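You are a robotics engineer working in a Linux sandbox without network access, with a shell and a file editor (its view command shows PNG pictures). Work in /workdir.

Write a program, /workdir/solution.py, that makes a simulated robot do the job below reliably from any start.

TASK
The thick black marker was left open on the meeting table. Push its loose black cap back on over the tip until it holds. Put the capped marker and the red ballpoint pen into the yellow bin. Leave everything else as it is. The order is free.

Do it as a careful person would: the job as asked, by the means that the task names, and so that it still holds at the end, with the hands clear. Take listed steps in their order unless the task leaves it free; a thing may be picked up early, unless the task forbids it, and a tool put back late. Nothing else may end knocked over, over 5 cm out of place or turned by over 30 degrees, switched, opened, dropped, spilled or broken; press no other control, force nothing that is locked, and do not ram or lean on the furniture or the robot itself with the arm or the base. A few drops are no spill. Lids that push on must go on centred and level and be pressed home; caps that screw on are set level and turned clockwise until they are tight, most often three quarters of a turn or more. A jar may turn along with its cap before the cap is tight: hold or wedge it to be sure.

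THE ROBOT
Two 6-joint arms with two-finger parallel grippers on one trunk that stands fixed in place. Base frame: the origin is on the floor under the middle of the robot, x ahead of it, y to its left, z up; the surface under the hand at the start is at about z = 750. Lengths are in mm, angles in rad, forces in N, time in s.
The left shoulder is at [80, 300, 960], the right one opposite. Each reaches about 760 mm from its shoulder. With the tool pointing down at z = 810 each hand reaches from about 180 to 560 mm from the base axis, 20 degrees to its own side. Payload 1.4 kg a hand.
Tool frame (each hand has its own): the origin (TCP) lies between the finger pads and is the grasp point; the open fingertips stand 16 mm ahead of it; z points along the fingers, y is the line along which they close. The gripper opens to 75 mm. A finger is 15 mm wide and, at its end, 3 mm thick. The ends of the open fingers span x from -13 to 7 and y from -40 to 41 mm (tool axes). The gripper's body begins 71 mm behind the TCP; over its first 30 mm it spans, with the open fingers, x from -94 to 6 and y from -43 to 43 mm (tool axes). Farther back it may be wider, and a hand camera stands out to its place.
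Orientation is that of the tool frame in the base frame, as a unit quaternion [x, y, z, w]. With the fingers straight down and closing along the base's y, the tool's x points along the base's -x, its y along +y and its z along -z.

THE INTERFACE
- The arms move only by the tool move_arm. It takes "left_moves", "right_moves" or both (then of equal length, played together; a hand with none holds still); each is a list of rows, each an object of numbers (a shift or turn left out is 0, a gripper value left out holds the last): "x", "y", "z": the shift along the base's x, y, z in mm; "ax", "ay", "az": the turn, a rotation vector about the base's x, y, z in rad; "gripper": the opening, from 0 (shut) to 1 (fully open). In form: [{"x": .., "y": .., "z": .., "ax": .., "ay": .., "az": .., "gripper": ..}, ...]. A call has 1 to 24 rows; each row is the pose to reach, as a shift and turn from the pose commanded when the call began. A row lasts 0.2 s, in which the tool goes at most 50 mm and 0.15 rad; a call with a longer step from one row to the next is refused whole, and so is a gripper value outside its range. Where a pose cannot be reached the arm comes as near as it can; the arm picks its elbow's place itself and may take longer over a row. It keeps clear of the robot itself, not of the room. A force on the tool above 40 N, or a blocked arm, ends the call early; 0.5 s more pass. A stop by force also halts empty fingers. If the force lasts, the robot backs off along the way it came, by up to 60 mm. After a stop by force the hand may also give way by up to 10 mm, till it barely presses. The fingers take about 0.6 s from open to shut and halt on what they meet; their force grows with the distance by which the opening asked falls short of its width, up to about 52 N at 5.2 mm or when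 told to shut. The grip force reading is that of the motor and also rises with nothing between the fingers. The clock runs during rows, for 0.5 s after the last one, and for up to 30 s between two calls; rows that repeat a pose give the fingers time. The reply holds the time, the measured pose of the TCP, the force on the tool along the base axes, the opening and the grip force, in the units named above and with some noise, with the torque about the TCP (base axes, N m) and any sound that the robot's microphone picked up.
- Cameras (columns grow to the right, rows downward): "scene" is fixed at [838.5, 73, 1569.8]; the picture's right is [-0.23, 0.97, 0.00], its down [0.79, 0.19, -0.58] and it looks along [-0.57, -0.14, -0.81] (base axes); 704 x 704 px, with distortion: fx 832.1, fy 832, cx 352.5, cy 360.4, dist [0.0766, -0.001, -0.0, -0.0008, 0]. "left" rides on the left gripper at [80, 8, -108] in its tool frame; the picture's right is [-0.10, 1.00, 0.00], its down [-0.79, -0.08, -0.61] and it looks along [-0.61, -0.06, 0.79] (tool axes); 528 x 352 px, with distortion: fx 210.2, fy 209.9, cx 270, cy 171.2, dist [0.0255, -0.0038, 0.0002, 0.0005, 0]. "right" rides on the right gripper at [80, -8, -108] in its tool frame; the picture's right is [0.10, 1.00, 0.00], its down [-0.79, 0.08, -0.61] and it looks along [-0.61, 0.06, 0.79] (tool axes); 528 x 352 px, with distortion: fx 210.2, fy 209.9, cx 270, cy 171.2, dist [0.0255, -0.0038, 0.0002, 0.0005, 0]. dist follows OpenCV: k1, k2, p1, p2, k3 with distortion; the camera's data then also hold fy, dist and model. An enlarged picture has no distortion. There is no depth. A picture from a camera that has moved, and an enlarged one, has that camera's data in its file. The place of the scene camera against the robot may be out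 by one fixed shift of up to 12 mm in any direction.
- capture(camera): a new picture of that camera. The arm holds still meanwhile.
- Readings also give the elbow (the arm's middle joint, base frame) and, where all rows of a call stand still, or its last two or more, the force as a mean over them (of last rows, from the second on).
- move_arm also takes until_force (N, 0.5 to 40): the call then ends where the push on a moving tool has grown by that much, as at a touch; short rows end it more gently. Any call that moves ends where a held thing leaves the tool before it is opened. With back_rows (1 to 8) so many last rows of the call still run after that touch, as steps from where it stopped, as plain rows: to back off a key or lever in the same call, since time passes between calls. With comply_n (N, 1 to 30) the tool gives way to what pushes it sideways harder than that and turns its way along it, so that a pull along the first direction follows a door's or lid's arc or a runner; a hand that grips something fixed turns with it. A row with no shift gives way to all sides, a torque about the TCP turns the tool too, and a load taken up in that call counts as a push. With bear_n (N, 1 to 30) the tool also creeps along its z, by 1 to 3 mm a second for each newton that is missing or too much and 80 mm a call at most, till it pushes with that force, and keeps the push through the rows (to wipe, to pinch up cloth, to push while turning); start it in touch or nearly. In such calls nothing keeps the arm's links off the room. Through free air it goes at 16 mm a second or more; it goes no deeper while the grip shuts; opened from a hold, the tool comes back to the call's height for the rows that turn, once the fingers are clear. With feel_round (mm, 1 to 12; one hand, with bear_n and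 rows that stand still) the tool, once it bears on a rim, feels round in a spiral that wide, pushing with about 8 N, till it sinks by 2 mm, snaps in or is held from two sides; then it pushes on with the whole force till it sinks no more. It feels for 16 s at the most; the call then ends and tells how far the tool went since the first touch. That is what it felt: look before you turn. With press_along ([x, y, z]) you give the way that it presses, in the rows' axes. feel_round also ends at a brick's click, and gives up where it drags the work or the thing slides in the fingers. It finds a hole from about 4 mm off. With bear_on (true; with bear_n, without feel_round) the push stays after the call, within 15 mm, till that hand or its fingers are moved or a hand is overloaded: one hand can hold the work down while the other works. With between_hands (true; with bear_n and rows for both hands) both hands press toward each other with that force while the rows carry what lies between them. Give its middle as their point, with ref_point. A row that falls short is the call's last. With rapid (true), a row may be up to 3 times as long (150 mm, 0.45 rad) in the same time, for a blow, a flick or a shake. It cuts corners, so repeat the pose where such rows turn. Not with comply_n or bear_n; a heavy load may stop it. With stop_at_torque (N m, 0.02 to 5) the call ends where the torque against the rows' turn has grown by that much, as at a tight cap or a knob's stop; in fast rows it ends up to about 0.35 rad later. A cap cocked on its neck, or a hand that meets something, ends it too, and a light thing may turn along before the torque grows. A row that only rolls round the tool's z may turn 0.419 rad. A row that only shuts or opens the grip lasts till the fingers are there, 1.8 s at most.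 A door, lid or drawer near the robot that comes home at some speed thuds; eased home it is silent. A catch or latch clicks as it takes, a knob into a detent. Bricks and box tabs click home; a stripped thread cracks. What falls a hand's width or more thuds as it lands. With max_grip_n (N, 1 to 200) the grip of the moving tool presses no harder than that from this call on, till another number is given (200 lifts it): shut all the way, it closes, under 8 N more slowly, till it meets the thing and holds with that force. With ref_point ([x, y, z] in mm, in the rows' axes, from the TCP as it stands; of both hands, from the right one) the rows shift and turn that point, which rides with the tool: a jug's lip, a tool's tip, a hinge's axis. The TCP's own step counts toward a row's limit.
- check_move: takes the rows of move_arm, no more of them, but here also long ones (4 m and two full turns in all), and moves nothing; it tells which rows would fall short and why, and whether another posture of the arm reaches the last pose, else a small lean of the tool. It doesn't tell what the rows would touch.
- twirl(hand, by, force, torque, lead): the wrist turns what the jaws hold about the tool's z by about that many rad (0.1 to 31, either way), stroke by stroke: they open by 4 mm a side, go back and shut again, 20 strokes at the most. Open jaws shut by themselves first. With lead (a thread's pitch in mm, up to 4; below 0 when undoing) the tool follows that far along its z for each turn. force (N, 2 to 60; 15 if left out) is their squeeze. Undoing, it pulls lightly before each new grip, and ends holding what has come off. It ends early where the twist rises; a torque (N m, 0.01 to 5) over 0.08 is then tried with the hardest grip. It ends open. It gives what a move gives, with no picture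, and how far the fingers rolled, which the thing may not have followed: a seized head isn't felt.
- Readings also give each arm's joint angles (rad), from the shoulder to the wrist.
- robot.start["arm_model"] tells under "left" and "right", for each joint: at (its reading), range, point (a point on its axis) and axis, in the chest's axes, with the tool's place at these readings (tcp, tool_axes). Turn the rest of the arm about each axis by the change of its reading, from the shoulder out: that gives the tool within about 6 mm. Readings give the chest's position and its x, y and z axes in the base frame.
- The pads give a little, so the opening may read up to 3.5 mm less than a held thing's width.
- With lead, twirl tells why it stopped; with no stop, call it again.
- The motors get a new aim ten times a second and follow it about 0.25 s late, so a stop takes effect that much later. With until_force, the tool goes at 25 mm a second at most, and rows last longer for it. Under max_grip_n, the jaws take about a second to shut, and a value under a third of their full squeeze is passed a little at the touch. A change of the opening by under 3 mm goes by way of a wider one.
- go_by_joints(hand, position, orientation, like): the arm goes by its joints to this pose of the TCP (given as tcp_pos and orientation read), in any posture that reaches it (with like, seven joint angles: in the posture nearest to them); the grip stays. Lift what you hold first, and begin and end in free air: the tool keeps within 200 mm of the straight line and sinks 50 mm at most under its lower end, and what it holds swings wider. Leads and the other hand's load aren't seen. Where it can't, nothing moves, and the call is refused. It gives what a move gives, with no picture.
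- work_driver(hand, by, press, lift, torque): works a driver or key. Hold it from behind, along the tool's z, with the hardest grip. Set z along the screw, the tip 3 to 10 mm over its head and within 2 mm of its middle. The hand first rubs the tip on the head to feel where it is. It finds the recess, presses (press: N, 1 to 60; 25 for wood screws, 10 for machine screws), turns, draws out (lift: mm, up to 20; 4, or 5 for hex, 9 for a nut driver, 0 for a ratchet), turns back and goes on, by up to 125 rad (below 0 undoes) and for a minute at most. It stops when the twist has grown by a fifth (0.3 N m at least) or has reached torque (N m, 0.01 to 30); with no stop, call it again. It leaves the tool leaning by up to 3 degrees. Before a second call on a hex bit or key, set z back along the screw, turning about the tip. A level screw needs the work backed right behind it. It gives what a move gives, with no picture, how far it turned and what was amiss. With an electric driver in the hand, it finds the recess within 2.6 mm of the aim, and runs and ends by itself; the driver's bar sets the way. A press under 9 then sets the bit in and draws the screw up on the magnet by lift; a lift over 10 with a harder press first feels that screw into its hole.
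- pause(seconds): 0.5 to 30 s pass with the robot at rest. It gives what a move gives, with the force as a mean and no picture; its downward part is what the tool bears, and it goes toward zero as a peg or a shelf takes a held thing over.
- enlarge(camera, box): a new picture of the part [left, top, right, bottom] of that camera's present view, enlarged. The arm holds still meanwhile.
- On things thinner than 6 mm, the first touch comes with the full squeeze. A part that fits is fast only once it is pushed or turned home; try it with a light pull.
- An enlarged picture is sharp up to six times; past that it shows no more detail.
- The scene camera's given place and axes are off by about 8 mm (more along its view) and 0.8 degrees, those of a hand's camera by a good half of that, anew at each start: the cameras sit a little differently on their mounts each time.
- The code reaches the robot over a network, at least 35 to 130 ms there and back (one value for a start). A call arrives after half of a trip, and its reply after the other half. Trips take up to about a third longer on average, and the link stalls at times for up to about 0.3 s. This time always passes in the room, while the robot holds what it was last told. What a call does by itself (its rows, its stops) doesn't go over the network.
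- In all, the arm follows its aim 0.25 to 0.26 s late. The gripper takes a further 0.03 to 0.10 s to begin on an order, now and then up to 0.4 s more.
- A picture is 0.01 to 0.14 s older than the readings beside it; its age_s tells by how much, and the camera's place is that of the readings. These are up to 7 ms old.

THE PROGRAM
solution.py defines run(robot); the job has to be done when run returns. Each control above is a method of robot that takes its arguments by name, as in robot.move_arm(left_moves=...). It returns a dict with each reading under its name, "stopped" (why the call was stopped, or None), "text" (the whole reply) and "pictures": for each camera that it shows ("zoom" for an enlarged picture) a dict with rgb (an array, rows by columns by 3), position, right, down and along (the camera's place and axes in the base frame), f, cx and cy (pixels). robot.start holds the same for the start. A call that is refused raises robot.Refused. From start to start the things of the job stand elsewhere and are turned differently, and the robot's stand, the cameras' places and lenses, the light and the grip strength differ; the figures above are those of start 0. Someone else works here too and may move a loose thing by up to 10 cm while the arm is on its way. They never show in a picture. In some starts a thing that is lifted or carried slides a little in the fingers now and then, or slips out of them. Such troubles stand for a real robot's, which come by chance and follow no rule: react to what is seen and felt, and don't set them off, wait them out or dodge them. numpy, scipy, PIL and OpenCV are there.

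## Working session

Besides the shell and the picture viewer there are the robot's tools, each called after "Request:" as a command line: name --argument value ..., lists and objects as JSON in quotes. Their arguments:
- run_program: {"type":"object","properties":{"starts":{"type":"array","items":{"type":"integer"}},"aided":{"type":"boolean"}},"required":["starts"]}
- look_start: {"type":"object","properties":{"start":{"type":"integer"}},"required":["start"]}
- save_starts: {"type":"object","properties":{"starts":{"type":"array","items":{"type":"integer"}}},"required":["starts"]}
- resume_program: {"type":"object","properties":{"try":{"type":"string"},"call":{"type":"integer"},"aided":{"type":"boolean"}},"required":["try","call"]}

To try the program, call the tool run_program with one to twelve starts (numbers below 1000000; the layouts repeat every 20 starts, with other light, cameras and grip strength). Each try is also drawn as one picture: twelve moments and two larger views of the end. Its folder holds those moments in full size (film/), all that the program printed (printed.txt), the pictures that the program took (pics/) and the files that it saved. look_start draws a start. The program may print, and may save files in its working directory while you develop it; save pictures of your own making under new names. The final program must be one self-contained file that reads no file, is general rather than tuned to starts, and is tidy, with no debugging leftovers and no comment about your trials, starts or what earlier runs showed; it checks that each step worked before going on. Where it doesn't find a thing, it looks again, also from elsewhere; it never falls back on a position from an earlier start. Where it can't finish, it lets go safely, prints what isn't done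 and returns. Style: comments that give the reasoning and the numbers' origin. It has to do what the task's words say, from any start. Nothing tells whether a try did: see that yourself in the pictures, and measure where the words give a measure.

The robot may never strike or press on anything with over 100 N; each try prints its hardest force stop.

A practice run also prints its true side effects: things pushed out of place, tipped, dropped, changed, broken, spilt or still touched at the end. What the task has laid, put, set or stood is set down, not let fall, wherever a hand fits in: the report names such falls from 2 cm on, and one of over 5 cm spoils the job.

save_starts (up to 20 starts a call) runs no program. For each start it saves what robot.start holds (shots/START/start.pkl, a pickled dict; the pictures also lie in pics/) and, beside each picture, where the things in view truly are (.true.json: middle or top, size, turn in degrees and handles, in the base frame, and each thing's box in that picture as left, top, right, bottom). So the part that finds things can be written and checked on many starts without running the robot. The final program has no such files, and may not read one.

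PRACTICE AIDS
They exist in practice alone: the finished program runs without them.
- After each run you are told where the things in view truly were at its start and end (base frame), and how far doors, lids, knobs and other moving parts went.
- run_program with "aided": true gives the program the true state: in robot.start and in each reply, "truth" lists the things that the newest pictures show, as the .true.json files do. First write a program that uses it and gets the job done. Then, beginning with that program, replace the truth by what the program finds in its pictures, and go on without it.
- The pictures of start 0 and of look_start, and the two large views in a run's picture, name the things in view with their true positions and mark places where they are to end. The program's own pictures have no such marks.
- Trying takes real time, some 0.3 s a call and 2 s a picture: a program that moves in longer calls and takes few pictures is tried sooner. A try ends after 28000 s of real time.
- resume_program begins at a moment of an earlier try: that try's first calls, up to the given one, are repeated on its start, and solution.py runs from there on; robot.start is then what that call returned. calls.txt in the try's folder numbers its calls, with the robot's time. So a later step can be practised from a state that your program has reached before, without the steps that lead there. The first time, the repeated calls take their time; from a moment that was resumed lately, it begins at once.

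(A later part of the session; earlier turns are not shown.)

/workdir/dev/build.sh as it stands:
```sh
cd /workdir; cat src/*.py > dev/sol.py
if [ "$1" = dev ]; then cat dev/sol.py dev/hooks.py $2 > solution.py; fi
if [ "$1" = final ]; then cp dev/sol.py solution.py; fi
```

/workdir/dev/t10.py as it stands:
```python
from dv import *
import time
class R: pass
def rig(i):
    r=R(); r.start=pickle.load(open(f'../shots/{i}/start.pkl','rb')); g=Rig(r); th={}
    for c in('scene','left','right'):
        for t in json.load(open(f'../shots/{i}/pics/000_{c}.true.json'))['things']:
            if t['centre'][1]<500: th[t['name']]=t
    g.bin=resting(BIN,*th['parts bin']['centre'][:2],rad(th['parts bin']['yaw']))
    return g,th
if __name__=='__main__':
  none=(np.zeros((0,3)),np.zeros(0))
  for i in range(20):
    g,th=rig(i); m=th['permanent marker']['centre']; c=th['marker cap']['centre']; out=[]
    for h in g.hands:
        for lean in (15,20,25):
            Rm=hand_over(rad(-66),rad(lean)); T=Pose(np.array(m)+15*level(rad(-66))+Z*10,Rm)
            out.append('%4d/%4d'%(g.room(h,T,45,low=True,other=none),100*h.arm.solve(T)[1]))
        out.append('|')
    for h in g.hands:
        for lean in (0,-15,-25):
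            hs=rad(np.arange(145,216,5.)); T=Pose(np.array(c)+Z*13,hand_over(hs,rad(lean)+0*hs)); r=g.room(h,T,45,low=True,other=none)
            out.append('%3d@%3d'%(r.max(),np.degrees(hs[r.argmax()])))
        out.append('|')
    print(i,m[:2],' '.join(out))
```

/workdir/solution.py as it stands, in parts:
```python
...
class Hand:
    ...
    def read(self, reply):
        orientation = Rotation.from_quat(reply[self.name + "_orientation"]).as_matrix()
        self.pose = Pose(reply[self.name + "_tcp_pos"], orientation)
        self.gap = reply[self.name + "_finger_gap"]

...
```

```bash
cd /workdir && awk '$1>=155 && $1<=204' runs/029_start17/log.txt | grep -v travel | cut -c1-190; cd dev && python rp.py 029_start17 168 169 178 179 192 193 w=528 cols=2 >/dev/null 2>&1; ls -la ../pics/a.png pics/a.png 2>/dev/null
```

```text
155  283.5         fit_in_air black (-21, 21.0) 0.78/0.61 [282.5 61.9 949.6] hd92 el-30 v [-0.3 -0.  -0.3  0.2 -0.1]
155  283.5         fit_in_air black (-21, 21.0) 0.55/0.97 [280.2 88.9 935.1] hd92 el-27 v [30.3  0.4 -1.7  1.   2. ]
155  283.5         fit_in_air black (-68, 68.0) 0.58/0.35 [279.5 143.9 904.0] hd-88 el27 v [-0.1  1.9 -0.7 -0.4  2.7]
155  283.5   -> measure False gap 4.8 miss 0.7 angle 0.3 ahead 0.0 offset [ -9.5   3.6 -32.1] [-0.   3.6 -0.3]
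159  287.0         fit_in_air black (-68, 68.0) 0.98/0.47 [290.3 116.5 875.8] hd-89 el33 v [ 0.1  0.  -0.2 -0.  -0.1]
160  287.0         fit_in_air black (-21, 21.0) 0.83/0.61 [282.9 57.2 949.4] hd92 el-30 v [ 0.1  0.  -0.1 -0.1 -0. ]
160  287.0         fit_in_air black (0, 68.0) 0.75/0.68 [277.5 144.9 905.3] hd-86 el24 v [-0.8  3.8 -0.6 -2.1  5.1]
160  287.0         fit_in_air black (-21, 21.0) 0.93/1.00 [289.6 30.8 922.4] hd90 el-35 v [ 1.5 -2.1  9.6  2.7  1.3]
160  287.0   -> measure True gap 8.5 miss 2.1 angle 5.5 ahead 0.0 offset [ -8.9   3.2 -25.8] [-0.   8.7  1.1]
163  289.9         fit_in_air black (-68, 68.0) 0.93/0.47 [290.2 116.6 876.0] hd-89 el33 v [ 0.   0.  -0.1 -0.1  0.1]
164  289.9         fit_in_air black (-21, 21.0) 0.82/0.61 [284.3 58.4 945.6] hd92 el-24 v [-0.3  0.  -0.2  0.2 -0. ]
164  289.9         fit_in_air black (-68, 68.0) 0.74/0.31 [276.1 142.5 905.8] hd-86 el24 v [-1.7  1.8 -4.  -0.7 -0.1]
164  289.9         fit_in_air black (-21, 21.0) 0.88/0.87 [292.6 41.6 925.9] hd89 el-32 v [1.7 2.2 1.  0.3 0.5]
164  289.9   -> measure True gap 1.1 miss 2.6 angle 0.3 ahead 0.0 offset [ -7.2   0.5 -25.3] [-0.1  8.8  0.5]
168  293.6         fit_in_air black (-68, 68.0) 0.99/0.47 [290.1 116.5 876.1] hd-89 el33 v [ 0.   0.  -0.1 -0.1 -0. ]
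169  293.6         fit_in_air black (-21, 21.0) 0.87/0.61 [284.1 54.8 949.1] hd91 el-24 v [-0.2  0.  -0.  -0.8  0.2]
169  293.6         fit_in_air black (-68, 68.0) 0.61/0.50 [274.9 141.3 906.6] hd-86 el25 v [-1.7 -0.  -2.6  0.  -0.3]
169  293.6   -> measure False gap 6.0 miss 3.6 angle 1.5 ahead 0.0 offset [ -7.2   0.5 -25.3] [-0.1  8.8  0.5]
173  297.3         fit_in_air black (-68, 68.0) 0.98/0.47 [289.9 116.5 876.1] hd-89 el33 v [ 0.   0.  -0.  -0.1 -0. ]
174  297.3         fit_in_air black (-21, 21.0) 0.87/0.61 [282.7 50.4 949.6] hd92 el-24 v [-0.2  0.  -0.2 -0.3  0. ]
174  297.3         fit_in_air black (0, 68.0) 0.99/0.53 [281.8 137.4 904.5] hd-89 el31 v [ 0.5 -4.4  1.2  3.3 -6.5]
174  297.3         fit_in_air black (-21, 21.0) 0.95/1.00 [291.3 25.1 921.6] hd91 el-27 v [-3.6  0.3  5.7 -0.2 -2.3]
174  297.3   -> measure True gap 12.9 miss 4.4 angle 6.7 ahead 0.0 offset [-11.2   3.  -31.7] [-0.3  2.  -0.7]
178  301.2         fit_in_air black (-68, 68.0) 0.98/0.47 [289.9 116.5 876.2] hd-89 el33 v [-0.  -0.  -0.1 -0.1  0.1]
179  301.2         fit_in_air black (-21, 21.0) 0.86/0.60 [283.2 61.7 954.8] hd91 el-31 v [-0.4 -0.  -0.2 -0.2 -0.1]
179  301.2         fit_in_air black (-68, 68.0) 0.56/0.47 [278.6 145.6 901.5] hd-88 el29 v [-0.8 -0.3 -1.1  0.   2.1]
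179  301.2   -> measure False gap 9.7 miss 5.1 angle 0.5 ahead 0.0 offset [-11.2   3.  -31.7] [-0.3  2.  -0.7]
180  303.6 Setback: the cameras do not make out nib and cap.
180  303.6 recover
180  303.6 put_cap_on
184  314.1         fit_in_air black (-68, 68.0) 0.97/0.47 [370.4 56.4 919.7] hd-89 el34 v [ 0.   0.   0.3 -0.1 -0.2]
184  314.1   -> check_grasp left True grasp [-18.5 -0.1 7.1] hd0 el25 held [370.4 56.4 919.7] hd-89 el34 TRUE [370.0, 63.0, 927.0] yaw -73.0 tilt 53
185  314.1         fit_in_air black (-21, 21.0) 1.00/0.61 [366.2 -76.3 1010.3] hd89 el-35 v [ 1.  -0.   0.5 -0.8  0. ]
185  314.1         fit_in_air black (0, 68.0) 0.98/1.00 [374.0 75.9 934.7] hd-91 el34 v [ -7.4 -21.   -9.7   0.9   0.9]
185  314.1   -> sight None gap 79.1 miss 25.9 angle 0.7 ahead 0.0 offset [ -7.2   1.9 -23.1] [0. 0. 0.]
187  316.4         fit_in_air black (-68, 68.0) 0.97/0.47 [370.2 56.4 919.5] hd-89 el34 v [ 0.   0.   0.1 -0.1 -0. ]
188  316.4         fit_in_air black (-21, 21.0) 0.95/0.61 [372.1 -12.0 995.2] hd90 el-34 v [-0.9  0.  -0.4  0.6 -0. ]
188  316.4         fit_in_air black (0, 68.0) 0.93/0.88 [371.1 73.0 937.8] hd-92 el34 v [ 3.7  1.1 -4.4  2.1  1.3]
188  316.4         fit_in_air black (-21, 21.0) 0.97/1.00 [371.2 -38.0 977.8] hd91 el-37 v [-4.4  2.7  7.7 -1.8  0.8]
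188  316.4   -> measure True gap 21.8 miss 2.0 angle 1.1 ahead 0.0 offset [-11.7  -1.  -23. ] [-0.   1.6 -0.1]
192  320.5         fit_in_air black (-68, 68.0) 0.95/0.47 [370.4 56.5 920.2] hd-89 el35 v [ 0.3  0.  -1.   0.1  0.2]
193  320.5         fit_in_air black (-21, 21.0) 0.81/0.60 [370.3 1.7 985.3] hd90 el-33 v [-0.6 -0.  -0.4  0.  -0.1]
193  320.5         fit_in_air black (-68, 68.0) 0.64/0.34 [368.6 79.0 934.8] hd-89 el34 v [ 1.   0.3  0.1 -0.3 -0.9]
193  320.5   -> measure False gap 4.2 miss 1.6 angle 0.4 ahead 0.0 offset [-11.7  -1.  -23. ] [-0.   1.6 -0.1]
197  324.1         fit_in_air black (-68, 68.0) 0.97/0.47 [370.2 55.9 919.0] hd-89 el34 v [-0.3 -0.1  0.7 -0.4 -0.1]
198  324.1         fit_in_air black (-21, 21.0) 0.81/0.61 [369.9 -2.1 987.2] hd89 el-33 v [ 0.1 -0.  -0.  -0.2  0.1]
198  324.1         fit_in_air black (0, 68.0) 0.86/0.57 [374.1 81.4 929.3] hd-95 el33 v [-4.   2.5  0.   4.5  1.9]
198  324.1         fit_in_air black (-21, 21.0) 0.97/1.00 [368.1 -25.2 968.2] hd90 el-38 v [ 3.6 -1.2  9.3 -1.1  0.5]
198  324.1   -> measure True gap 5.8 miss 2.5 angle 2.6 ahead 0.0 offset [ -8.5  -1.3 -19.5] [-0.   3.5  0.4]
202  327.7         fit_in_air black (-68, 68.0) 0.97/0.47 [369.8 55.9 918.9] hd-89 el34 v [-0.   0.1  0.  -0.  -0.1]
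203  327.7         fit_in_air black (-21, 21.0) 0.82/0.61 [369.4 -4.1 986.7] hd89 el-31 v [-0.5  0.  -0.3 -0.1 -0. ]
203  327.7         fit_in_air black (-68, 68.0) 0.69/0.32 [369.6 76.2 936.1] hd-88 el32 v [ 0.3 -1.9  0.6 -0.6 -1.7]
203  327.7         fit_in_air black (-21, 21.0) 0.97/1.00 [369.1 -24.6 968.0] hd89 el-33 v [ 1.   1.5  4.7 -0.1 -0.2]
203  327.7   -> measure True gap 5.3 miss 0.9 angle 1.8 ahead 0.0 offset [ -7.7  -1.5 -22.5] [-0.   1.9 -0.2]
-rw-r--r-- 1 agent agent 1524459 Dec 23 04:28 ../pics/a.png
```

View /workdir/pics/a.png

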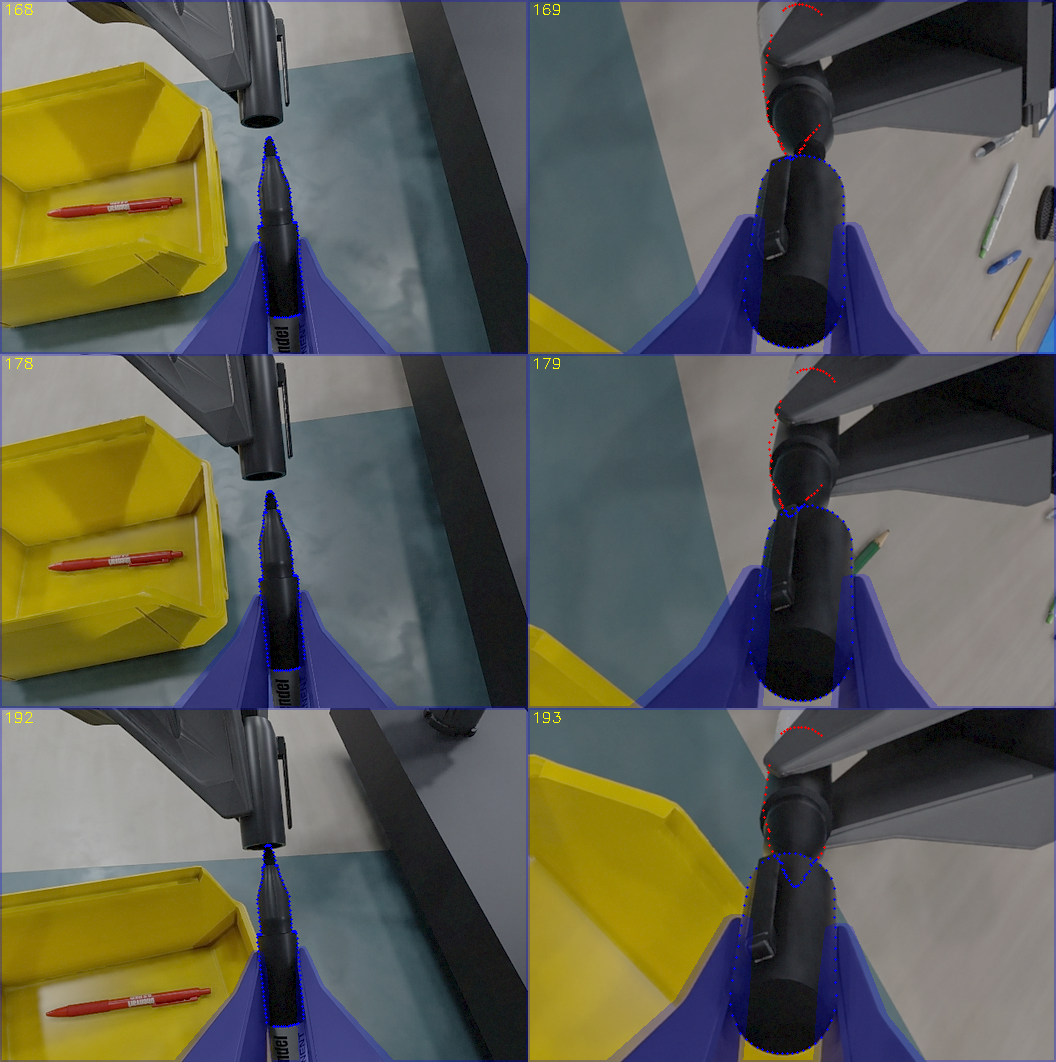

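```bash
cd /workdir && python dev/lint.py; bash dev/build.sh final; wc -l solution.py; grep -n "open(\|pickle\|truth\|_STATE\|import " solution.py; python -c "import ast;ast.parse(open('solution.py').read())"; md5sum solution.py
```

```text
unused def run
1847 solution.py
10:import collections
11:import itertools
13:import cv2
14:import numpy as np
15:from scipy.spatial.distance import cdist
16:from scipy.spatial.transform import Rotation
afd7491d32e81f882ce641adf932c5b0  solution.py
```

Request:
run_program --starts '[171,172,173,174,175,176,177,178,179,180,181,182]'

```text
start 171: the program ran to its end; ended at 289 s after 168 calls; force stops 0; side effects: none; picture: runs/030_start171/film.png
truly, at the start (base frame, mm): permanent marker middle [319.0, 102.0, 758.0], turned -97.0 degrees; parts bin middle [532.0, -18.0, 805.0], turned -9.0 degrees; ballpoint pen middle [374.0, -237.0, 755.0], turned -70.0 degrees; red pen button middle [308.0, -262.0, 755.0], slid to -0.0 (shut 0.0, open 5.0); pencil middle [460.0, 169.0, 754.0], turned -85.0 degrees; marker cap middle [301.0, -100.0, 771.0], turned -90.0 degrees; ballpoint pen middle [570.0, 595.0, 755.0], turned 169.0 degrees; cable box lid middle [706.0, -100.0, 748.0], turned to -0.0 degrees (shut 0.0, open 105.0); clear pen button middle [584.0, 665.0, 755.0], slid to -0.0 (shut 0.0, open 5.0); ballpoint pen middle [657.0, 618.0, 755.0], turned 26.0 degrees
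truly, at the end (base frame, mm): permanent marker middle [530.0, -36.0, 765.0], turned 95.0 degrees; parts bin middle [533.0, -15.0, 805.0], turned -9.0 degrees; ballpoint pen middle [547.0, 20.0, 761.0], turned -103.0 degrees; pencil middle [460.0, 169.0, 754.0], turned -85.0 degrees; red pen button middle [478.0, 35.0, 761.0], slid to -0.0 (shut 0.0, open 5.0); marker cap middle [584.0, -33.0, 764.0], turned -85.0 degrees; cable box lid middle [706.0, -100.0, 748.0], turned to -0.0 degrees (shut 0.0, open 105.0)
truly, parts that move: red pen button slides from 0 (shut) to 5 (open) mm: -0 at the start, -0 to -0 on the way, -0 at the end; cable box lid turns from 0 (shut) to 105 (open) degrees: -0 at the start, -0 to -0 on the way, -0 at the end; clear pen button slides from 0 (shut) to 5 (open) mm: -0 at the start, -0 to -0 on the way, -0 at the end

start 172: the program ran to its end; ended at 315 s after 181 calls; force stops 0; side effects: none; picture: runs/030_start172/film.png
truly, at the start (base frame, mm): permanent marker middle [319.0, 152.0, 758.0], turned -97.0 degrees; parts bin middle [579.0, -124.0, 805.0], turned 74.0 degrees; ballpoint pen middle [374.0, -187.0, 755.0], turned -70.0 degrees; pencil middle [460.0, 219.0, 754.0], turned -85.0 degrees; red pen button middle [308.0, -212.0, 755.0], slid to -0.0 (shut 0.0, open 5.0); marker cap middle [301.0, -50.0, 771.0], turned -90.0 degrees; ballpoint pen middle [570.0, 645.0, 755.0], turned 169.0 degrees; cable box lid middle [706.0, -50.0, 748.0], turned to -0.0 degrees (shut 0.0, open 105.0); white pen button middle [688.0, 605.0, 755.0], slid to -0.0 (shut 0.0, open 5.0)
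truly, at the end (base frame, mm): permanent marker middle [561.0, -166.0, 765.0], turned -15.0 degrees; parts bin middle [542.0, -162.0, 805.0], turned 78.0 degrees; ballpoint pen middle [584.0, -165.0, 761.0], turned -15.0 degrees; pencil middle [460.0, 219.0, 754.0], turned -85.0 degrees; marker cap middle [549.0, -219.0, 764.0], turned 165.0 degrees; red pen button middle [566.0, -233.0, 761.0], slid to -0.0 (shut 0.0, open 5.0); cable box lid middle [706.0, -50.0, 748.0], turned to -0.0 degrees (shut 0.0, open 105.0)
truly, parts that move: red pen button slides from 0 (shut) to 5 (open) mm: -0 at the start, -0 to -0 on the way, -0 at the end; cable box lid turns from 0 (shut) to 105 (open) degrees: -0 at the start, -0 to -0 on the way, -0 at the end; white pen button slides from 0 (shut) to 5 (open) mm: -0 at the start, -0 to -0 on the way, -0 at the end
Setback: the bin is not where it seemed to be.

start 173: the program ran to its end; ended at 284 s after 178 calls; force stops 0; side effects: none; picture: runs/030_start173/film.png
truly, at the start (base frame, mm): permanent marker middle [319.0, 102.0, 758.0], turned -97.0 degrees; parts bin middle [588.0, -139.0, 805.0], turned -93.0 degrees; ballpoint pen middle [374.0, -237.0, 755.0], turned -70.0 degrees; red pen button middle [308.0, -262.0, 755.0], slid to -0.0 (shut 0.0, open 5.0); pencil middle [460.0, 169.0, 754.0], turned -85.0 degrees; marker cap middle [301.0, -100.0, 771.0], turned -90.0 degrees; ballpoint pen middle [570.0, 595.0, 755.0], turned 169.0 degrees; cable box lid middle [706.0, -100.0, 748.0], turned to -0.0 degrees (shut 0.0, open 105.0); ballpoint pen middle [657.0, 618.0, 755.0], turned 26.0 degrees; clear pen button middle [584.0, 665.0, 755.0], slid to -0.0 (shut 0.0, open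 5.0)
truly, at the end (base frame, mm): permanent marker middle [609.0, -137.0, 764.0], turned 0.0 degrees; parts bin middle [588.0, -139.0, 805.0], turned -93.0 degrees; ballpoint pen middle [626.0, -142.0, 762.0], turned 2.0 degrees; pencil middle [460.0, 169.0, 754.0], turned -85.0 degrees; marker cap middle [610.0, -191.0, 764.0], turned 180.0 degrees; red pen button middle [623.0, -71.0, 761.0], slid to -0.0 (shut 0.0, open 5.0); cable box lid middle [706.0, -100.0, 748.0], turned to -0.0 degrees (shut 0.0, open 105.0)
truly, parts that move: red pen button slides from 0 (shut) to 5 (open) mm: -0 at the start, -0 to -0 on the way, -0 at the end; cable box lid turns from 0 (shut) to 105 (open) degrees: -0 at the start, -0 to -0 on the way, -0 at the end; clear pen button slides from 0 (shut) to 5 (open) mm: -0 at the start, -0 to -0 on the way, -0 at the end

start 174: the program ran to its end; ended at 317 s after 189 calls; force stops 0; side effects: none; picture: runs/030_start174/film.png
truly, at the start (base frame, mm): permanent marker middle [319.0, 102.0, 758.0], turned -97.0 degrees; parts bin middle [564.0, -99.0, 805.0], turned 6.0 degrees; ballpoint pen middle [374.0, -237.0, 755.0], turned -70.0 degrees; red pen button middle [308.0, -262.0, 755.0], slid to -0.0 (shut 0.0, open 5.0); pencil middle [460.0, 169.0, 754.0], turned -85.0 degrees; marker cap middle [301.0, -100.0, 771.0], turned -90.0 degrees; ballpoint pen middle [570.0, 595.0, 755.0], turned 169.0 degrees; cable box lid middle [706.0, -100.0, 748.0], turned to -0.0 degrees (shut 0.0, open 105.0); ballpoint pen middle [657.0, 618.0, 755.0], turned 26.0 degrees; clear pen button middle [584.0, 665.0, 755.0], slid to -0.0 (shut 0.0, open 5.0)
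truly, at the end (base frame, mm): permanent marker middle [570.0, -93.0, 765.0], turned 88.0 degrees; parts bin middle [566.0, -101.0, 805.0], turned 6.0 degrees; ballpoint pen middle [566.0, -65.0, 761.0], turned -98.0 degrees; pencil middle [460.0, 169.0, 754.0], turned -85.0 degrees; red pen button middle [496.0, -56.0, 761.0], slid to -0.0 (shut 0.0, open 5.0); marker cap middle [624.0, -93.0, 764.0], turned -92.0 degrees; ballpoint pen middle [570.0, 595.0, 755.0], turned 169.0 degrees; cable box lid middle [706.0, -100.0, 748.0], turned to -0.0 degrees (shut 0.0, open 105.0)
truly, parts that move: red pen button slides from 0 (shut) to 5 (open) mm: -0 at the start, -0 to -0 on the way, -0 at the end; cable box lid turns from 0 (shut) to 105 (open) degrees: -0 at the start, -0 to -0 on the way, -0 at the end; clear pen button slides from 0 (shut) to 5 (open) mm: -0 at the start, -0 to -0 on the way, -0 at the end

start 175: the program ran to its end; ended at 298 s after 175 calls; force stops 0; side effects: none; picture: runs/030_start175/film.png
truly, at the start (base frame, mm): permanent marker middle [319.0, 102.0, 758.0], turned -97.0 degrees; parts bin middle [546.0, -59.0, 805.0], turned 23.0 degrees; ballpoint pen middle [374.0, -237.0, 755.0], turned -70.0 degrees; red pen button middle [308.0, -262.0, 755.0], slid to -0.0 (shut 0.0, open 5.0); pencil middle [460.0, 169.0, 754.0], turned -85.0 degrees; marker cap middle [301.0, -100.0, 771.0], turned -90.0 degrees; ballpoint pen middle [570.0, 595.0, 755.0], turned 169.0 degrees; cable box lid middle [706.0, -100.0, 748.0], turned to -0.0 degrees (shut 0.0, open 105.0); clear pen button middle [584.0, 665.0, 755.0], slid to -0.0 (shut 0.0, open 5.0); ballpoint pen middle [657.0, 618.0, 755.0],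 turned 26.0 degrees
truly, at the end (base frame, mm): permanent marker middle [545.0, -45.0, 765.0], turned -77.0 degrees; parts bin middle [548.0, -62.0, 805.0], turned 24.0 degrees; ballpoint pen middle [564.0, -79.0, 762.0], turned 127.0 degrees; pencil middle [460.0, 169.0, 754.0], turned -85.0 degrees; red pen button middle [508.0, -122.0, 761.0], slid to -0.0 (shut 0.0, open 5.0); marker cap middle [599.0, -34.0, 764.0], turned -77.0 degrees; cable box lid middle [706.0, -100.0, 748.0], turned to -0.0 degrees (shut 0.0, open 105.0)
truly, parts that move: red pen button slides from 0 (shut) to 5 (open) mm: -0 at the start, -0 to -0 on the way, -0 at the end; cable box lid turns from 0 (shut) to 105 (open) degrees: -0 at the start, -0 to -0 on the way, -0 at the end; clear pen button slides from 0 (shut) to 5 (open) mm: -0 at the start, -0 to -0 on the way, -0 at the end

start 176: the program ran to its end; ended at 286 s after 177 calls; force stops 0; side effects: none; picture: runs/030_start176/film.png
truly, at the start (base frame, mm): permanent marker middle [419.0, 102.0, 758.0], turned -97.0 degrees; parts bin middle [576.0, -56.0, 805.0], turned -85.0 degrees; ballpoint pen middle [474.0, -237.0, 755.0], turned -70.0 degrees; red pen button middle [408.0, -262.0, 755.0], slid to -0.0 (shut 0.0, open 5.0); marker cap middle [401.0, -100.0, 771.0], turned -90.0 degrees; pencil middle [560.0, 169.0, 754.0], turned -85.0 degrees; ballpoint pen middle [670.0, 595.0, 755.0], turned 169.0 degrees
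truly, at the end (base frame, mm): permanent marker middle [600.0, -48.0, 765.0], turned -174.0 degrees; parts bin middle [574.0, -56.0, 805.0], turned -85.0 degrees; ballpoint pen middle [617.0, -43.0, 761.0], turned 7.0 degrees; pencil middle [560.0, 169.0, 754.0], turned -85.0 degrees; marker cap middle [605.0, -102.0, 764.0], turned -174.0 degrees; red pen button middle [626.0, -112.0, 761.0], slid to -0.0 (shut 0.0, open 5.0)
truly, parts that move: red pen button slides from 0 (shut) to 5 (open) mm: -0 at the start, -0 to -0 on the way, -0 at the end; cable box lid turns from 0 (shut) to 105 (open) degrees: -0 at the start, -0 to -0 on the way, -0 at the end

start 177: the program ran to its end; ended at 557 s after 266 calls; force stops 0; side effects: none; picture: runs/030_start177/film.png
truly, at the start (base frame, mm): permanent marker middle [319.0, 202.0, 758.0], turned -97.0 degrees; parts bin middle [509.0, 26.0, 805.0], turned -174.0 degrees; ballpoint pen middle [374.0, -137.0, 755.0], turned -70.0 degrees; pencil middle [460.0, 269.0, 754.0], turned -85.0 degrees; red pen button middle [308.0, -162.0, 755.0], slid to -0.0 (shut 0.0, open 5.0); marker cap middle [301.0, 0.0, 771.0], turned -90.0 degrees; cable box lid middle [706.0, 0.0, 748.0], turned to -0.0 degrees (shut 0.0, open 105.0)
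truly, at the end (base frame, mm): permanent marker middle [352.0, 238.0, 759.0], turned -64.0 degrees; parts bin middle [445.0, 48.0, 805.0], turned -173.0 degrees; ballpoint pen middle [452.0, 76.0, 761.0], turned -91.0 degrees; pencil middle [460.0, 269.0, 754.0], turned -85.0 degrees; red pen button middle [382.0, 77.0, 761.0], slid to -0.0 (shut 0.0, open 5.0); marker cap middle [301.0, 0.0, 771.0], turned -90.0 degrees; cable box lid middle [706.0, 0.0, 748.0], turned to -0.0 degrees (shut 0.0, open 105.0)
truly, parts that move: red pen button slides from 0 (shut) to 5 (open) mm: -0 at the start, -0 to -0 on the way, -0 at the end; cable box lid turns from 0 (shut) to 105 (open) degrees: -0 at the start, -0 to -0 on the way, -0 at the end
Setback: the bin has been moved.
Setback: the hand has no room at the marker.
Setback: the left arm does not get where it is sent.
Setback: no hand can get at the cap.
Setback: no hand can get at the cap.
Setback: no hand can get at the cap.
Setback: no hand can get at the cap.
Setback: no hand can get at the cap.
Setback: no hand can get at the cap.
Setback: the hand has no room at the cap.
Setback: no hand can get at the cap.
Setback: no hand can get at the cap.
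Setback: no hand can get at the cap.
Setback: no hand can get at the cap.
Setback: no hand can get at the cap.
Not done: the cap is not on the marker.

start 178: the program ran to its end; ended at 287 s after 175 calls; force stops 0; side effects: none; picture: runs/030_start178/film.png
truly, at the start (base frame, mm): permanent marker middle [319.0, 102.0, 758.0], turned -97.0 degrees; parts bin middle [558.0, -50.0, 805.0], turned 8.0 degrees; ballpoint pen middle [374.0, -237.0, 755.0], turned -70.0 degrees; red pen button middle [308.0, -262.0, 755.0], slid to -0.0 (shut 0.0, open 5.0); pencil middle [460.0, 169.0, 754.0], turned -85.0 degrees; marker cap middle [301.0, -100.0, 771.0], turned -90.0 degrees; ballpoint pen middle [570.0, 595.0, 755.0], turned 169.0 degrees; cable box lid middle [706.0, -100.0, 748.0], turned to -0.0 degrees (shut 0.0, open 105.0); ballpoint pen middle [657.0, 618.0, 755.0], turned 26.0 degrees; clear pen button middle [584.0, 665.0, 755.0], slid to -0.0 (shut 0.0, open 5.0)
truly, at the end (base frame, mm): permanent marker middle [558.0, -35.0, 764.0], turned 86.0 degrees; parts bin middle [558.0, -49.0, 805.0], turned 8.0 degrees; ballpoint pen middle [563.0, -12.0, 761.0], turned -94.0 degrees; pencil middle [460.0, 169.0, 754.0], turned -85.0 degrees; red pen button middle [493.0, -8.0, 761.0], slid to -0.0 (shut 0.0, open 5.0); marker cap middle [612.0, -38.0, 764.0], turned -94.0 degrees; cable box lid middle [706.0, -100.0, 748.0], turned to -0.0 degrees (shut 0.0, open 105.0)
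truly, parts that move: red pen button slides from 0 (shut) to 5 (open) mm: -0 at the start, -0 to -0 on the way, -0 at the end; cable box lid turns from 0 (shut) to 105 (open) degrees: -0 at the start, -0 to -0 on the way, -0 at the end; clear pen button slides from 0 (shut) to 5 (open) mm: -0 at the start, -0 to -0 on the way, -0 at the end

start 179: the program ran to its end; ended at 265 s after 165 calls; force stops 0; side effects: none; picture: runs/030_start179/film.png
truly, at the start (base frame, mm): permanent marker middle [319.0, 202.0, 758.0], turned -97.0 degrees; parts bin middle [492.0, 53.0, 805.0], turned -86.0 degrees; ballpoint pen middle [374.0, -137.0, 755.0], turned -70.0 degrees; pencil middle [460.0, 269.0, 754.0], turned -85.0 degrees; red pen button middle [308.0, -162.0, 755.0], slid to -0.0 (shut 0.0, open 5.0); marker cap middle [301.0, 0.0, 771.0], turned -90.0 degrees; cable box lid middle [706.0, 0.0, 748.0], turned to -0.0 degrees (shut 0.0, open 105.0)
truly, at the end (base frame, mm): permanent marker middle [548.0, 54.0, 765.0], turned -179.0 degrees; parts bin middle [491.0, 53.0, 805.0], turned -86.0 degrees; ballpoint pen middle [513.0, 69.0, 761.0], turned 6.0 degrees; pencil middle [460.0, 269.0, 754.0], turned -85.0 degrees; marker cap middle [545.0, 109.0, 764.0], turned 1.0 degrees; red pen button middle [521.0, -1.0, 761.0], slid to -0.0 (shut 0.0, open 5.0); usb charger middle [704.0, 55.0, 685.0], turned -90.0 degrees
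truly, parts that move: red pen button slides from 0 (shut) to 5 (open) mm: -0 at the start, -0 to -0 on the way, -0 at the end; cable box lid turns from 0 (shut) to 105 (open) degrees: -0 at the start, -0 to -0 on the way, -0 at the end

start 180: the program ran to its end; ended at 285 s after 182 calls; force stops 0; side effects: none; picture: runs/030_start180/film.png
truly, at the start (base frame, mm): permanent marker middle [369.0, 152.0, 758.0], turned -97.0 degrees; parts bin middle [564.0, 4.0, 805.0], turned -98.0 degrees; ballpoint pen middle [424.0, -187.0, 755.0], turned -70.0 degrees; red pen button middle [358.0, -212.0, 755.0], slid to -0.0 (shut 0.0, open 5.0); pencil middle [510.0, 219.0, 754.0], turned -85.0 degrees; marker cap middle [351.0, -50.0, 771.0], turned -90.0 degrees; ballpoint pen middle [620.0, 645.0, 755.0], turned 169.0 degrees
truly, at the end (base frame, mm): permanent marker middle [613.0, 5.0, 765.0], turned 173.0 degrees; parts bin middle [561.0, 6.0, 805.0], turned -98.0 degrees; ballpoint pen middle [588.0, 14.0, 761.0], turned -7.0 degrees; pencil middle [510.0, 219.0, 754.0], turned -85.0 degrees; red pen button middle [580.0, -56.0, 761.0], slid to -0.0 (shut 0.0, open 5.0); marker cap middle [605.0, -49.0, 764.0], turned 173.0 degrees
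truly, parts that move: red pen button slides from 0 (shut) to 5 (open) mm: -0 at the start, -0 to -0 on the way, -0 at the end; cable box lid turns from 0 (shut) to 105 (open) degrees: -0 at the start, -0 to -0 on the way, -0 at the end

start 181: the program ran to its end; ended at 307 s after 195 calls; force stops 0; side effects: none; picture: runs/030_start181/film.png
truly, at the start (base frame, mm): permanent marker middle [369.0, 152.0, 758.0], turned -97.0 degrees; parts bin middle [601.0, -35.0, 805.0], turned 9.0 degrees; ballpoint pen middle [424.0, -187.0, 755.0], turned -70.0 degrees; red pen button middle [358.0, -212.0, 755.0], slid to -0.0 (shut 0.0, open 5.0); pencil middle [510.0, 219.0, 754.0], turned -85.0 degrees; marker cap middle [351.0, -50.0, 771.0], turned -90.0 degrees; ballpoint pen middle [620.0, 645.0, 755.0], turned 169.0 degrees
truly, at the end (base frame, mm): permanent marker middle [605.0, 7.0, 773.0], turned -74.0 degrees; parts bin middle [603.0, -34.0, 805.0], turned 9.0 degrees; ballpoint pen middle [623.0, -9.0, 761.0], turned -96.0 degrees; pencil middle [510.0, 219.0, 754.0], turned -85.0 degrees; red pen button middle [553.0, -1.0, 761.0], slid to -0.0 (shut 0.0, open 5.0); marker cap middle [652.0, 34.0, 766.0], turned -70.0 degrees
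truly, parts that move: red pen button slides from 0 (shut) to 5 (open) mm: -0 at the start, -0 to -0 on the way, -0 at the end; cable box lid turns from 0 (shut) to 105 (open) degrees: -0 at the start, -0 to -0 on the way, -0 at the end

start 182: the program ran to its end; ended at 282 s after 178 calls; force stops 0; side effects: none; picture: runs/030_start182/film.png
truly, at the start (base frame, mm): permanent marker middle [319.0, 102.0, 758.0], turned -97.0 degrees; parts bin middle [567.0, -110.0, 805.0], turned 88.0 degrees; ballpoint pen middle [374.0, -237.0, 755.0], turned -70.0 degrees; red pen button middle [308.0, -262.0, 755.0], slid to -0.0 (shut 0.0, open 5.0); pencil middle [460.0, 169.0, 754.0], turned -85.0 degrees; marker cap middle [301.0, -100.0, 771.0], turned -90.0 degrees; ballpoint pen middle [570.0, 595.0, 755.0], turned 169.0 degrees; cable box lid middle [706.0, -100.0, 748.0], turned to -0.0 degrees (shut 0.0, open 105.0); ballpoint pen middle [657.0, 618.0, 755.0], turned 26.0 degrees; clear pen button middle [584.0, 665.0, 755.0], slid to -0.0 (shut 0.0, open 5.0)
truly, at the end (base frame, mm): permanent marker middle [591.0, -118.0, 765.0], turned 12.0 degrees; parts bin middle [567.0, -110.0, 805.0], turned 88.0 degrees; ballpoint pen middle [604.0, -106.0, 761.0], turned -167.0 degrees; pencil middle [460.0, 169.0, 754.0], turned -85.0 degrees; marker cap middle [604.0, -171.0, 765.0], turned 12.0 degrees; red pen button middle [587.0, -38.0, 761.0], slid to -0.0 (shut 0.0, open 5.0); cable box lid middle [706.0, -100.0, 748.0], turned to -0.0 degrees (shut 0.0, open 105.0)
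truly, parts that move: red pen button slides from 0 (shut) to 5 (open) mm: -0 at the start, -0 to -0 on the way, -0 at the end; cable box lid turns from 0 (shut) to 105 (open) degrees: -0 at the start, -0 to -0 on the way, -0 at the end; clear pen button slides from 0 (shut) to 5 (open) mm: -0 at the start, -0 to -0 on the way, -0 at the end
```

View /workdir/runs/030_start177/film.png

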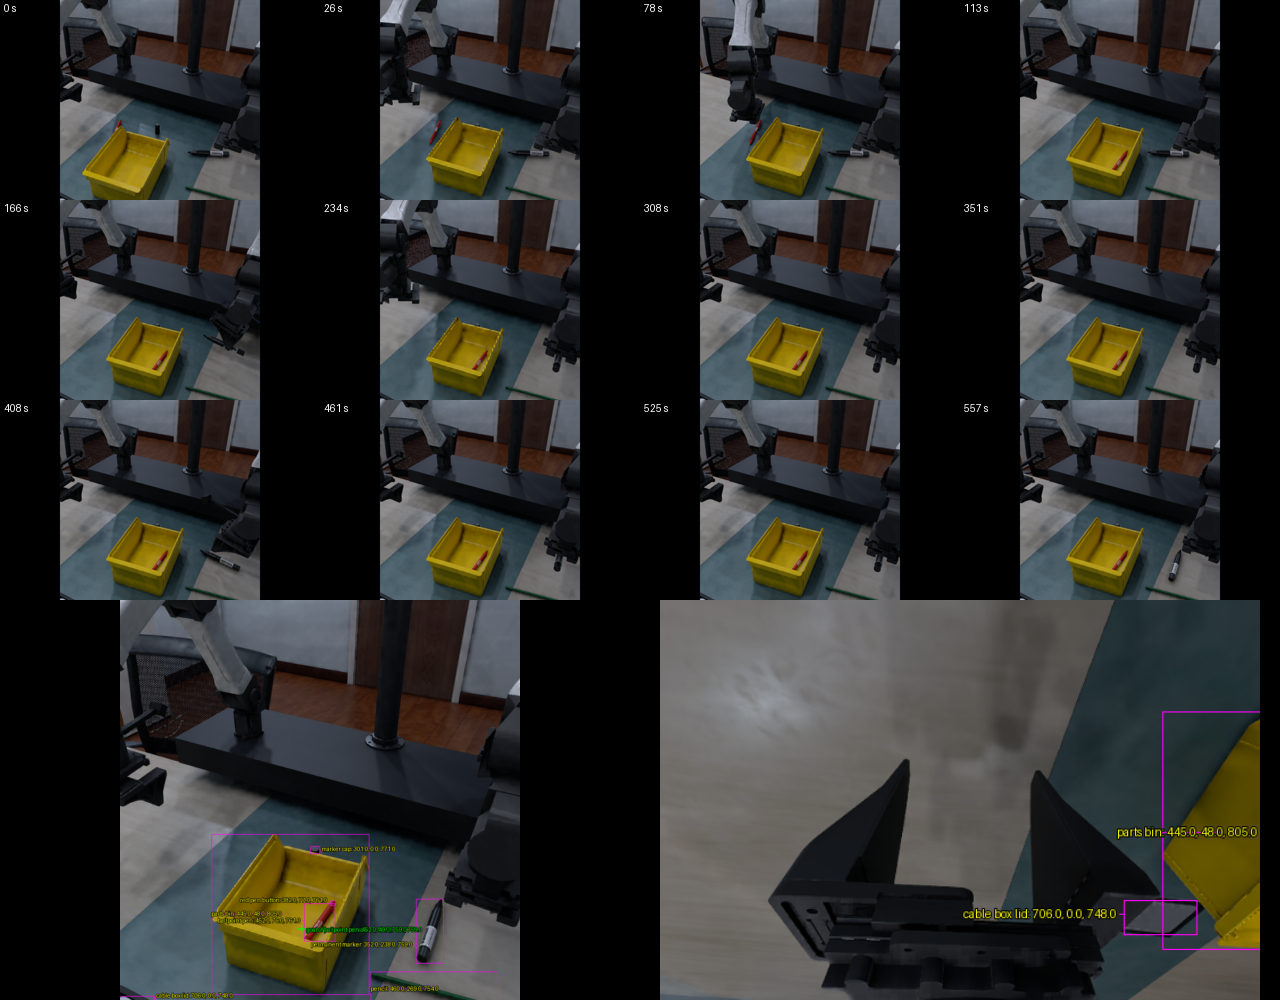

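```bash
cd /workdir && ls runs/030_start177 runs/030_start177/film; sed -n 1,140p runs/030_start177/calls.txt | cut -c1-110 | awk 'NR%1==0' | head -150; cat dev/t48.py
```

```text
runs/030_start177:
calls.txt
film
film.png
pics
printed.txt
solution.py

runs/030_start177/film:
00_0s.png
01_26s.png
02_78s.png
03_113s.png
04_166s.png
05_234s.png
06_308s.png
07_351s.png
08_408s.png
09_461s.png
10_525s.png
11_557s.png
1 0.3 s capture
2 5.7 s move_arm
3 5.8 s capture
4 12.3 s move_arm
5 12.4 s capture
6 12.8 s capture
7 13.1 s capture
8 18.5 s move_arm
9 20.7 s move_arm
10 20.8 s capture
11 26.2 s move_arm
12 28.4 s move_arm
13 32.3 s move_arm
14 32.4 s capture
15 36.3 s move_arm
16 39.0 s move_arm
17 39.1 s capture
18 39.3 s enlarge
19 48.9 s move_arm
20 49.0 s capture
21 50.7 s move_arm
22 53.4 s move_arm
23 53.5 s capture
24 58.8 s move_arm
25 58.9 s capture
26 64.9 s move_arm
27 65.0 s capture
28 67.9 s move_arm
29 68.0 s capture
30 68.3 s enlarge
31 77.8 s move_arm
32 77.9 s capture
33 78.2 s enlarge
34 80.1 s move_arm
35 80.2 s enlarge
36 81.3 s move_arm
37 83.5 s move_arm
38 86.1 s move_arm
39 87.1 s move_arm
40 88.9 s move_arm
41 89.0 s enlarge
42 93.3 s move_arm
43 93.3 s capture
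44 93.6 s enlarge
45 94.5 s capture
46 96.5 s move_arm
47 98.0 s move_arm
48 99.5 s move_arm
49 100.5 s move_arm
50 102.7 s move_arm
51 103.9 s move_arm
52 105.1 s move_arm
53 106.3 s move_arm
54 108.5 s move_arm
55 108.6 s enlarge
56 112.6 s move_arm
57 112.7 s capture
58 113.0 s capture
59 115.5 s move_arm
60 115.6 s capture
61 116.0 s enlarge
62 122.0 s move_arm
63 124.8 s move_arm
64 124.9 s capture
65 125.3 s enlarge
66 125.5 s capture
67 126.5 s enlarge
68 132.7 s move_arm
69 136.1 s move_arm
70 136.2 s enlarge
71 140.3 s move_arm
72 140.4 s capture
73 140.8 s enlarge
74 146.8 s move_arm
75 149.0 s move_arm
76 149.1 s capture
77 149.4 s enlarge
78 151.3 s move_arm
79 151.4 s enlarge
80 152.6 s move_arm
81 154.8 s move_arm
82 158.0 s move_arm
83 159.0 s move_arm
84 160.8 s move_arm
85 160.9 s enlarge
86 165.9 s move_arm
87 166.0 s capture
88 166.3 s enlarge
89 167.8 s move_arm
90 170.0 s move_arm
91 171.2 s move_arm
92 172.4 s move_arm
93 173.8 s move_arm
94 173.9 s enlarge
95 180.4 s move_arm
96 185.6 s move_arm
97 189.0 s move_arm
98 189.1 s capture
99 189.3 s enlarge
100 191.4 s move_arm
101 191.5 s enlarge
102 192.6 s move_arm
103 194.8 s move_arm
104 198.3 s move_arm
105 199.3 s move_arm
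106 201.1 s move_arm
107 201.2 s enlarge
108 205.6 s move_arm
109 205.7 s capture
110 206.0 s capture
111 210.9 s move_arm
112 211.0 s capture
113 211.5 s enlarge
114 218.8 s move_arm
115 218.9 s capture
116 224.6 s move_arm
117 226.8 s move_arm
118 226.9 s capture
119 233.9 s move_arm
120 236.2 s move_arm
121 236.3 s capture
122 240.0 s move_arm
123 240.1 s capture
124 240.5 s enlarge
125 246.2 s move_arm
126 246.3 s capture
127 251.5 s move_arm
128 251.6 s capture
129 257.9 s move_arm
130 258.0 s capture
131 262.2 s move_arm
132 262.3 s capture
133 262.6 s enlarge
134 268.5 s move_arm
135 268.6 s capture
136 273.9 s move_arm
137 274.0 s capture
138 280.4 s move_arm
139 280.4 s capture
140 284.6 s move_arm
"""bins displaced by the other person: is there a grasp for each thing, and is the thing in view from it?"""
from t10 import *
import sys
rng=np.random.default_rng(int(sys.argv[1]))
def vis(g,it,o,share):
    tool=it.pose*o.grasp.inverse(); tool=tool.shifted(share*way_out(tool,False))
    cam=(tool*o.hand.mount).p; P=it.pose(thing_balls(it.shape)[:,:3])
    beam=P+np.linspace(0.02,0.98,49)[:,None,None]*(cam-P)
    return (bin_distance(beam,g.bin,False).min(0)>0).mean()
n=0
for i in range(int(sys.argv[1]),20,2):
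    g,th=rig(i); b0=g.bin
    its=[]
    for name,key,shape in (('pen','ballpoint pen',PEN),('marker','permanent marker',MARKER),('cap','marker cap',CAP)):
        it=Item(name,shape); t=th[key]
        it.pose=resting(shape,*t['centre'][:2],rad({'pen':19.5,'marker':-66,'cap':0}[name]),name=='cap'); its.append(it)
    k=0
    for _ in range(200):
        a=rng.uniform(np.pi/2,3*np.pi/2); d=rng.uniform(50,100)
        g.bin=b0.shifted(d*level(a))
        ds=[(bin_distance(it.pose(thing_balls(it.shape)[:,:3]),g.bin,False)-it.shape.radius).min() for it in its]
        if min(ds)<12: continue
        k+=1; n+=1
        if min(ds)<80:
            out=[]
            for it,dd in zip(its,ds):
                if dd>80: continue
                o=best_option(g,it,any_options(it,g.hands))
                out.append('%s d%3d '%(it.name,dd)+('NONE' if o is None else '%s room%3d vis %.1f %.1f %.1f'%(o.hand.name[0],option_room(g,it,o,it.pose)[0],vis(g,it,o,1),vis(g,it,o,0.5),vis(g,it,o,0))))
            print(i,' | '.join(out),flush=True)
        if k>=10: break
print('total',n)
```

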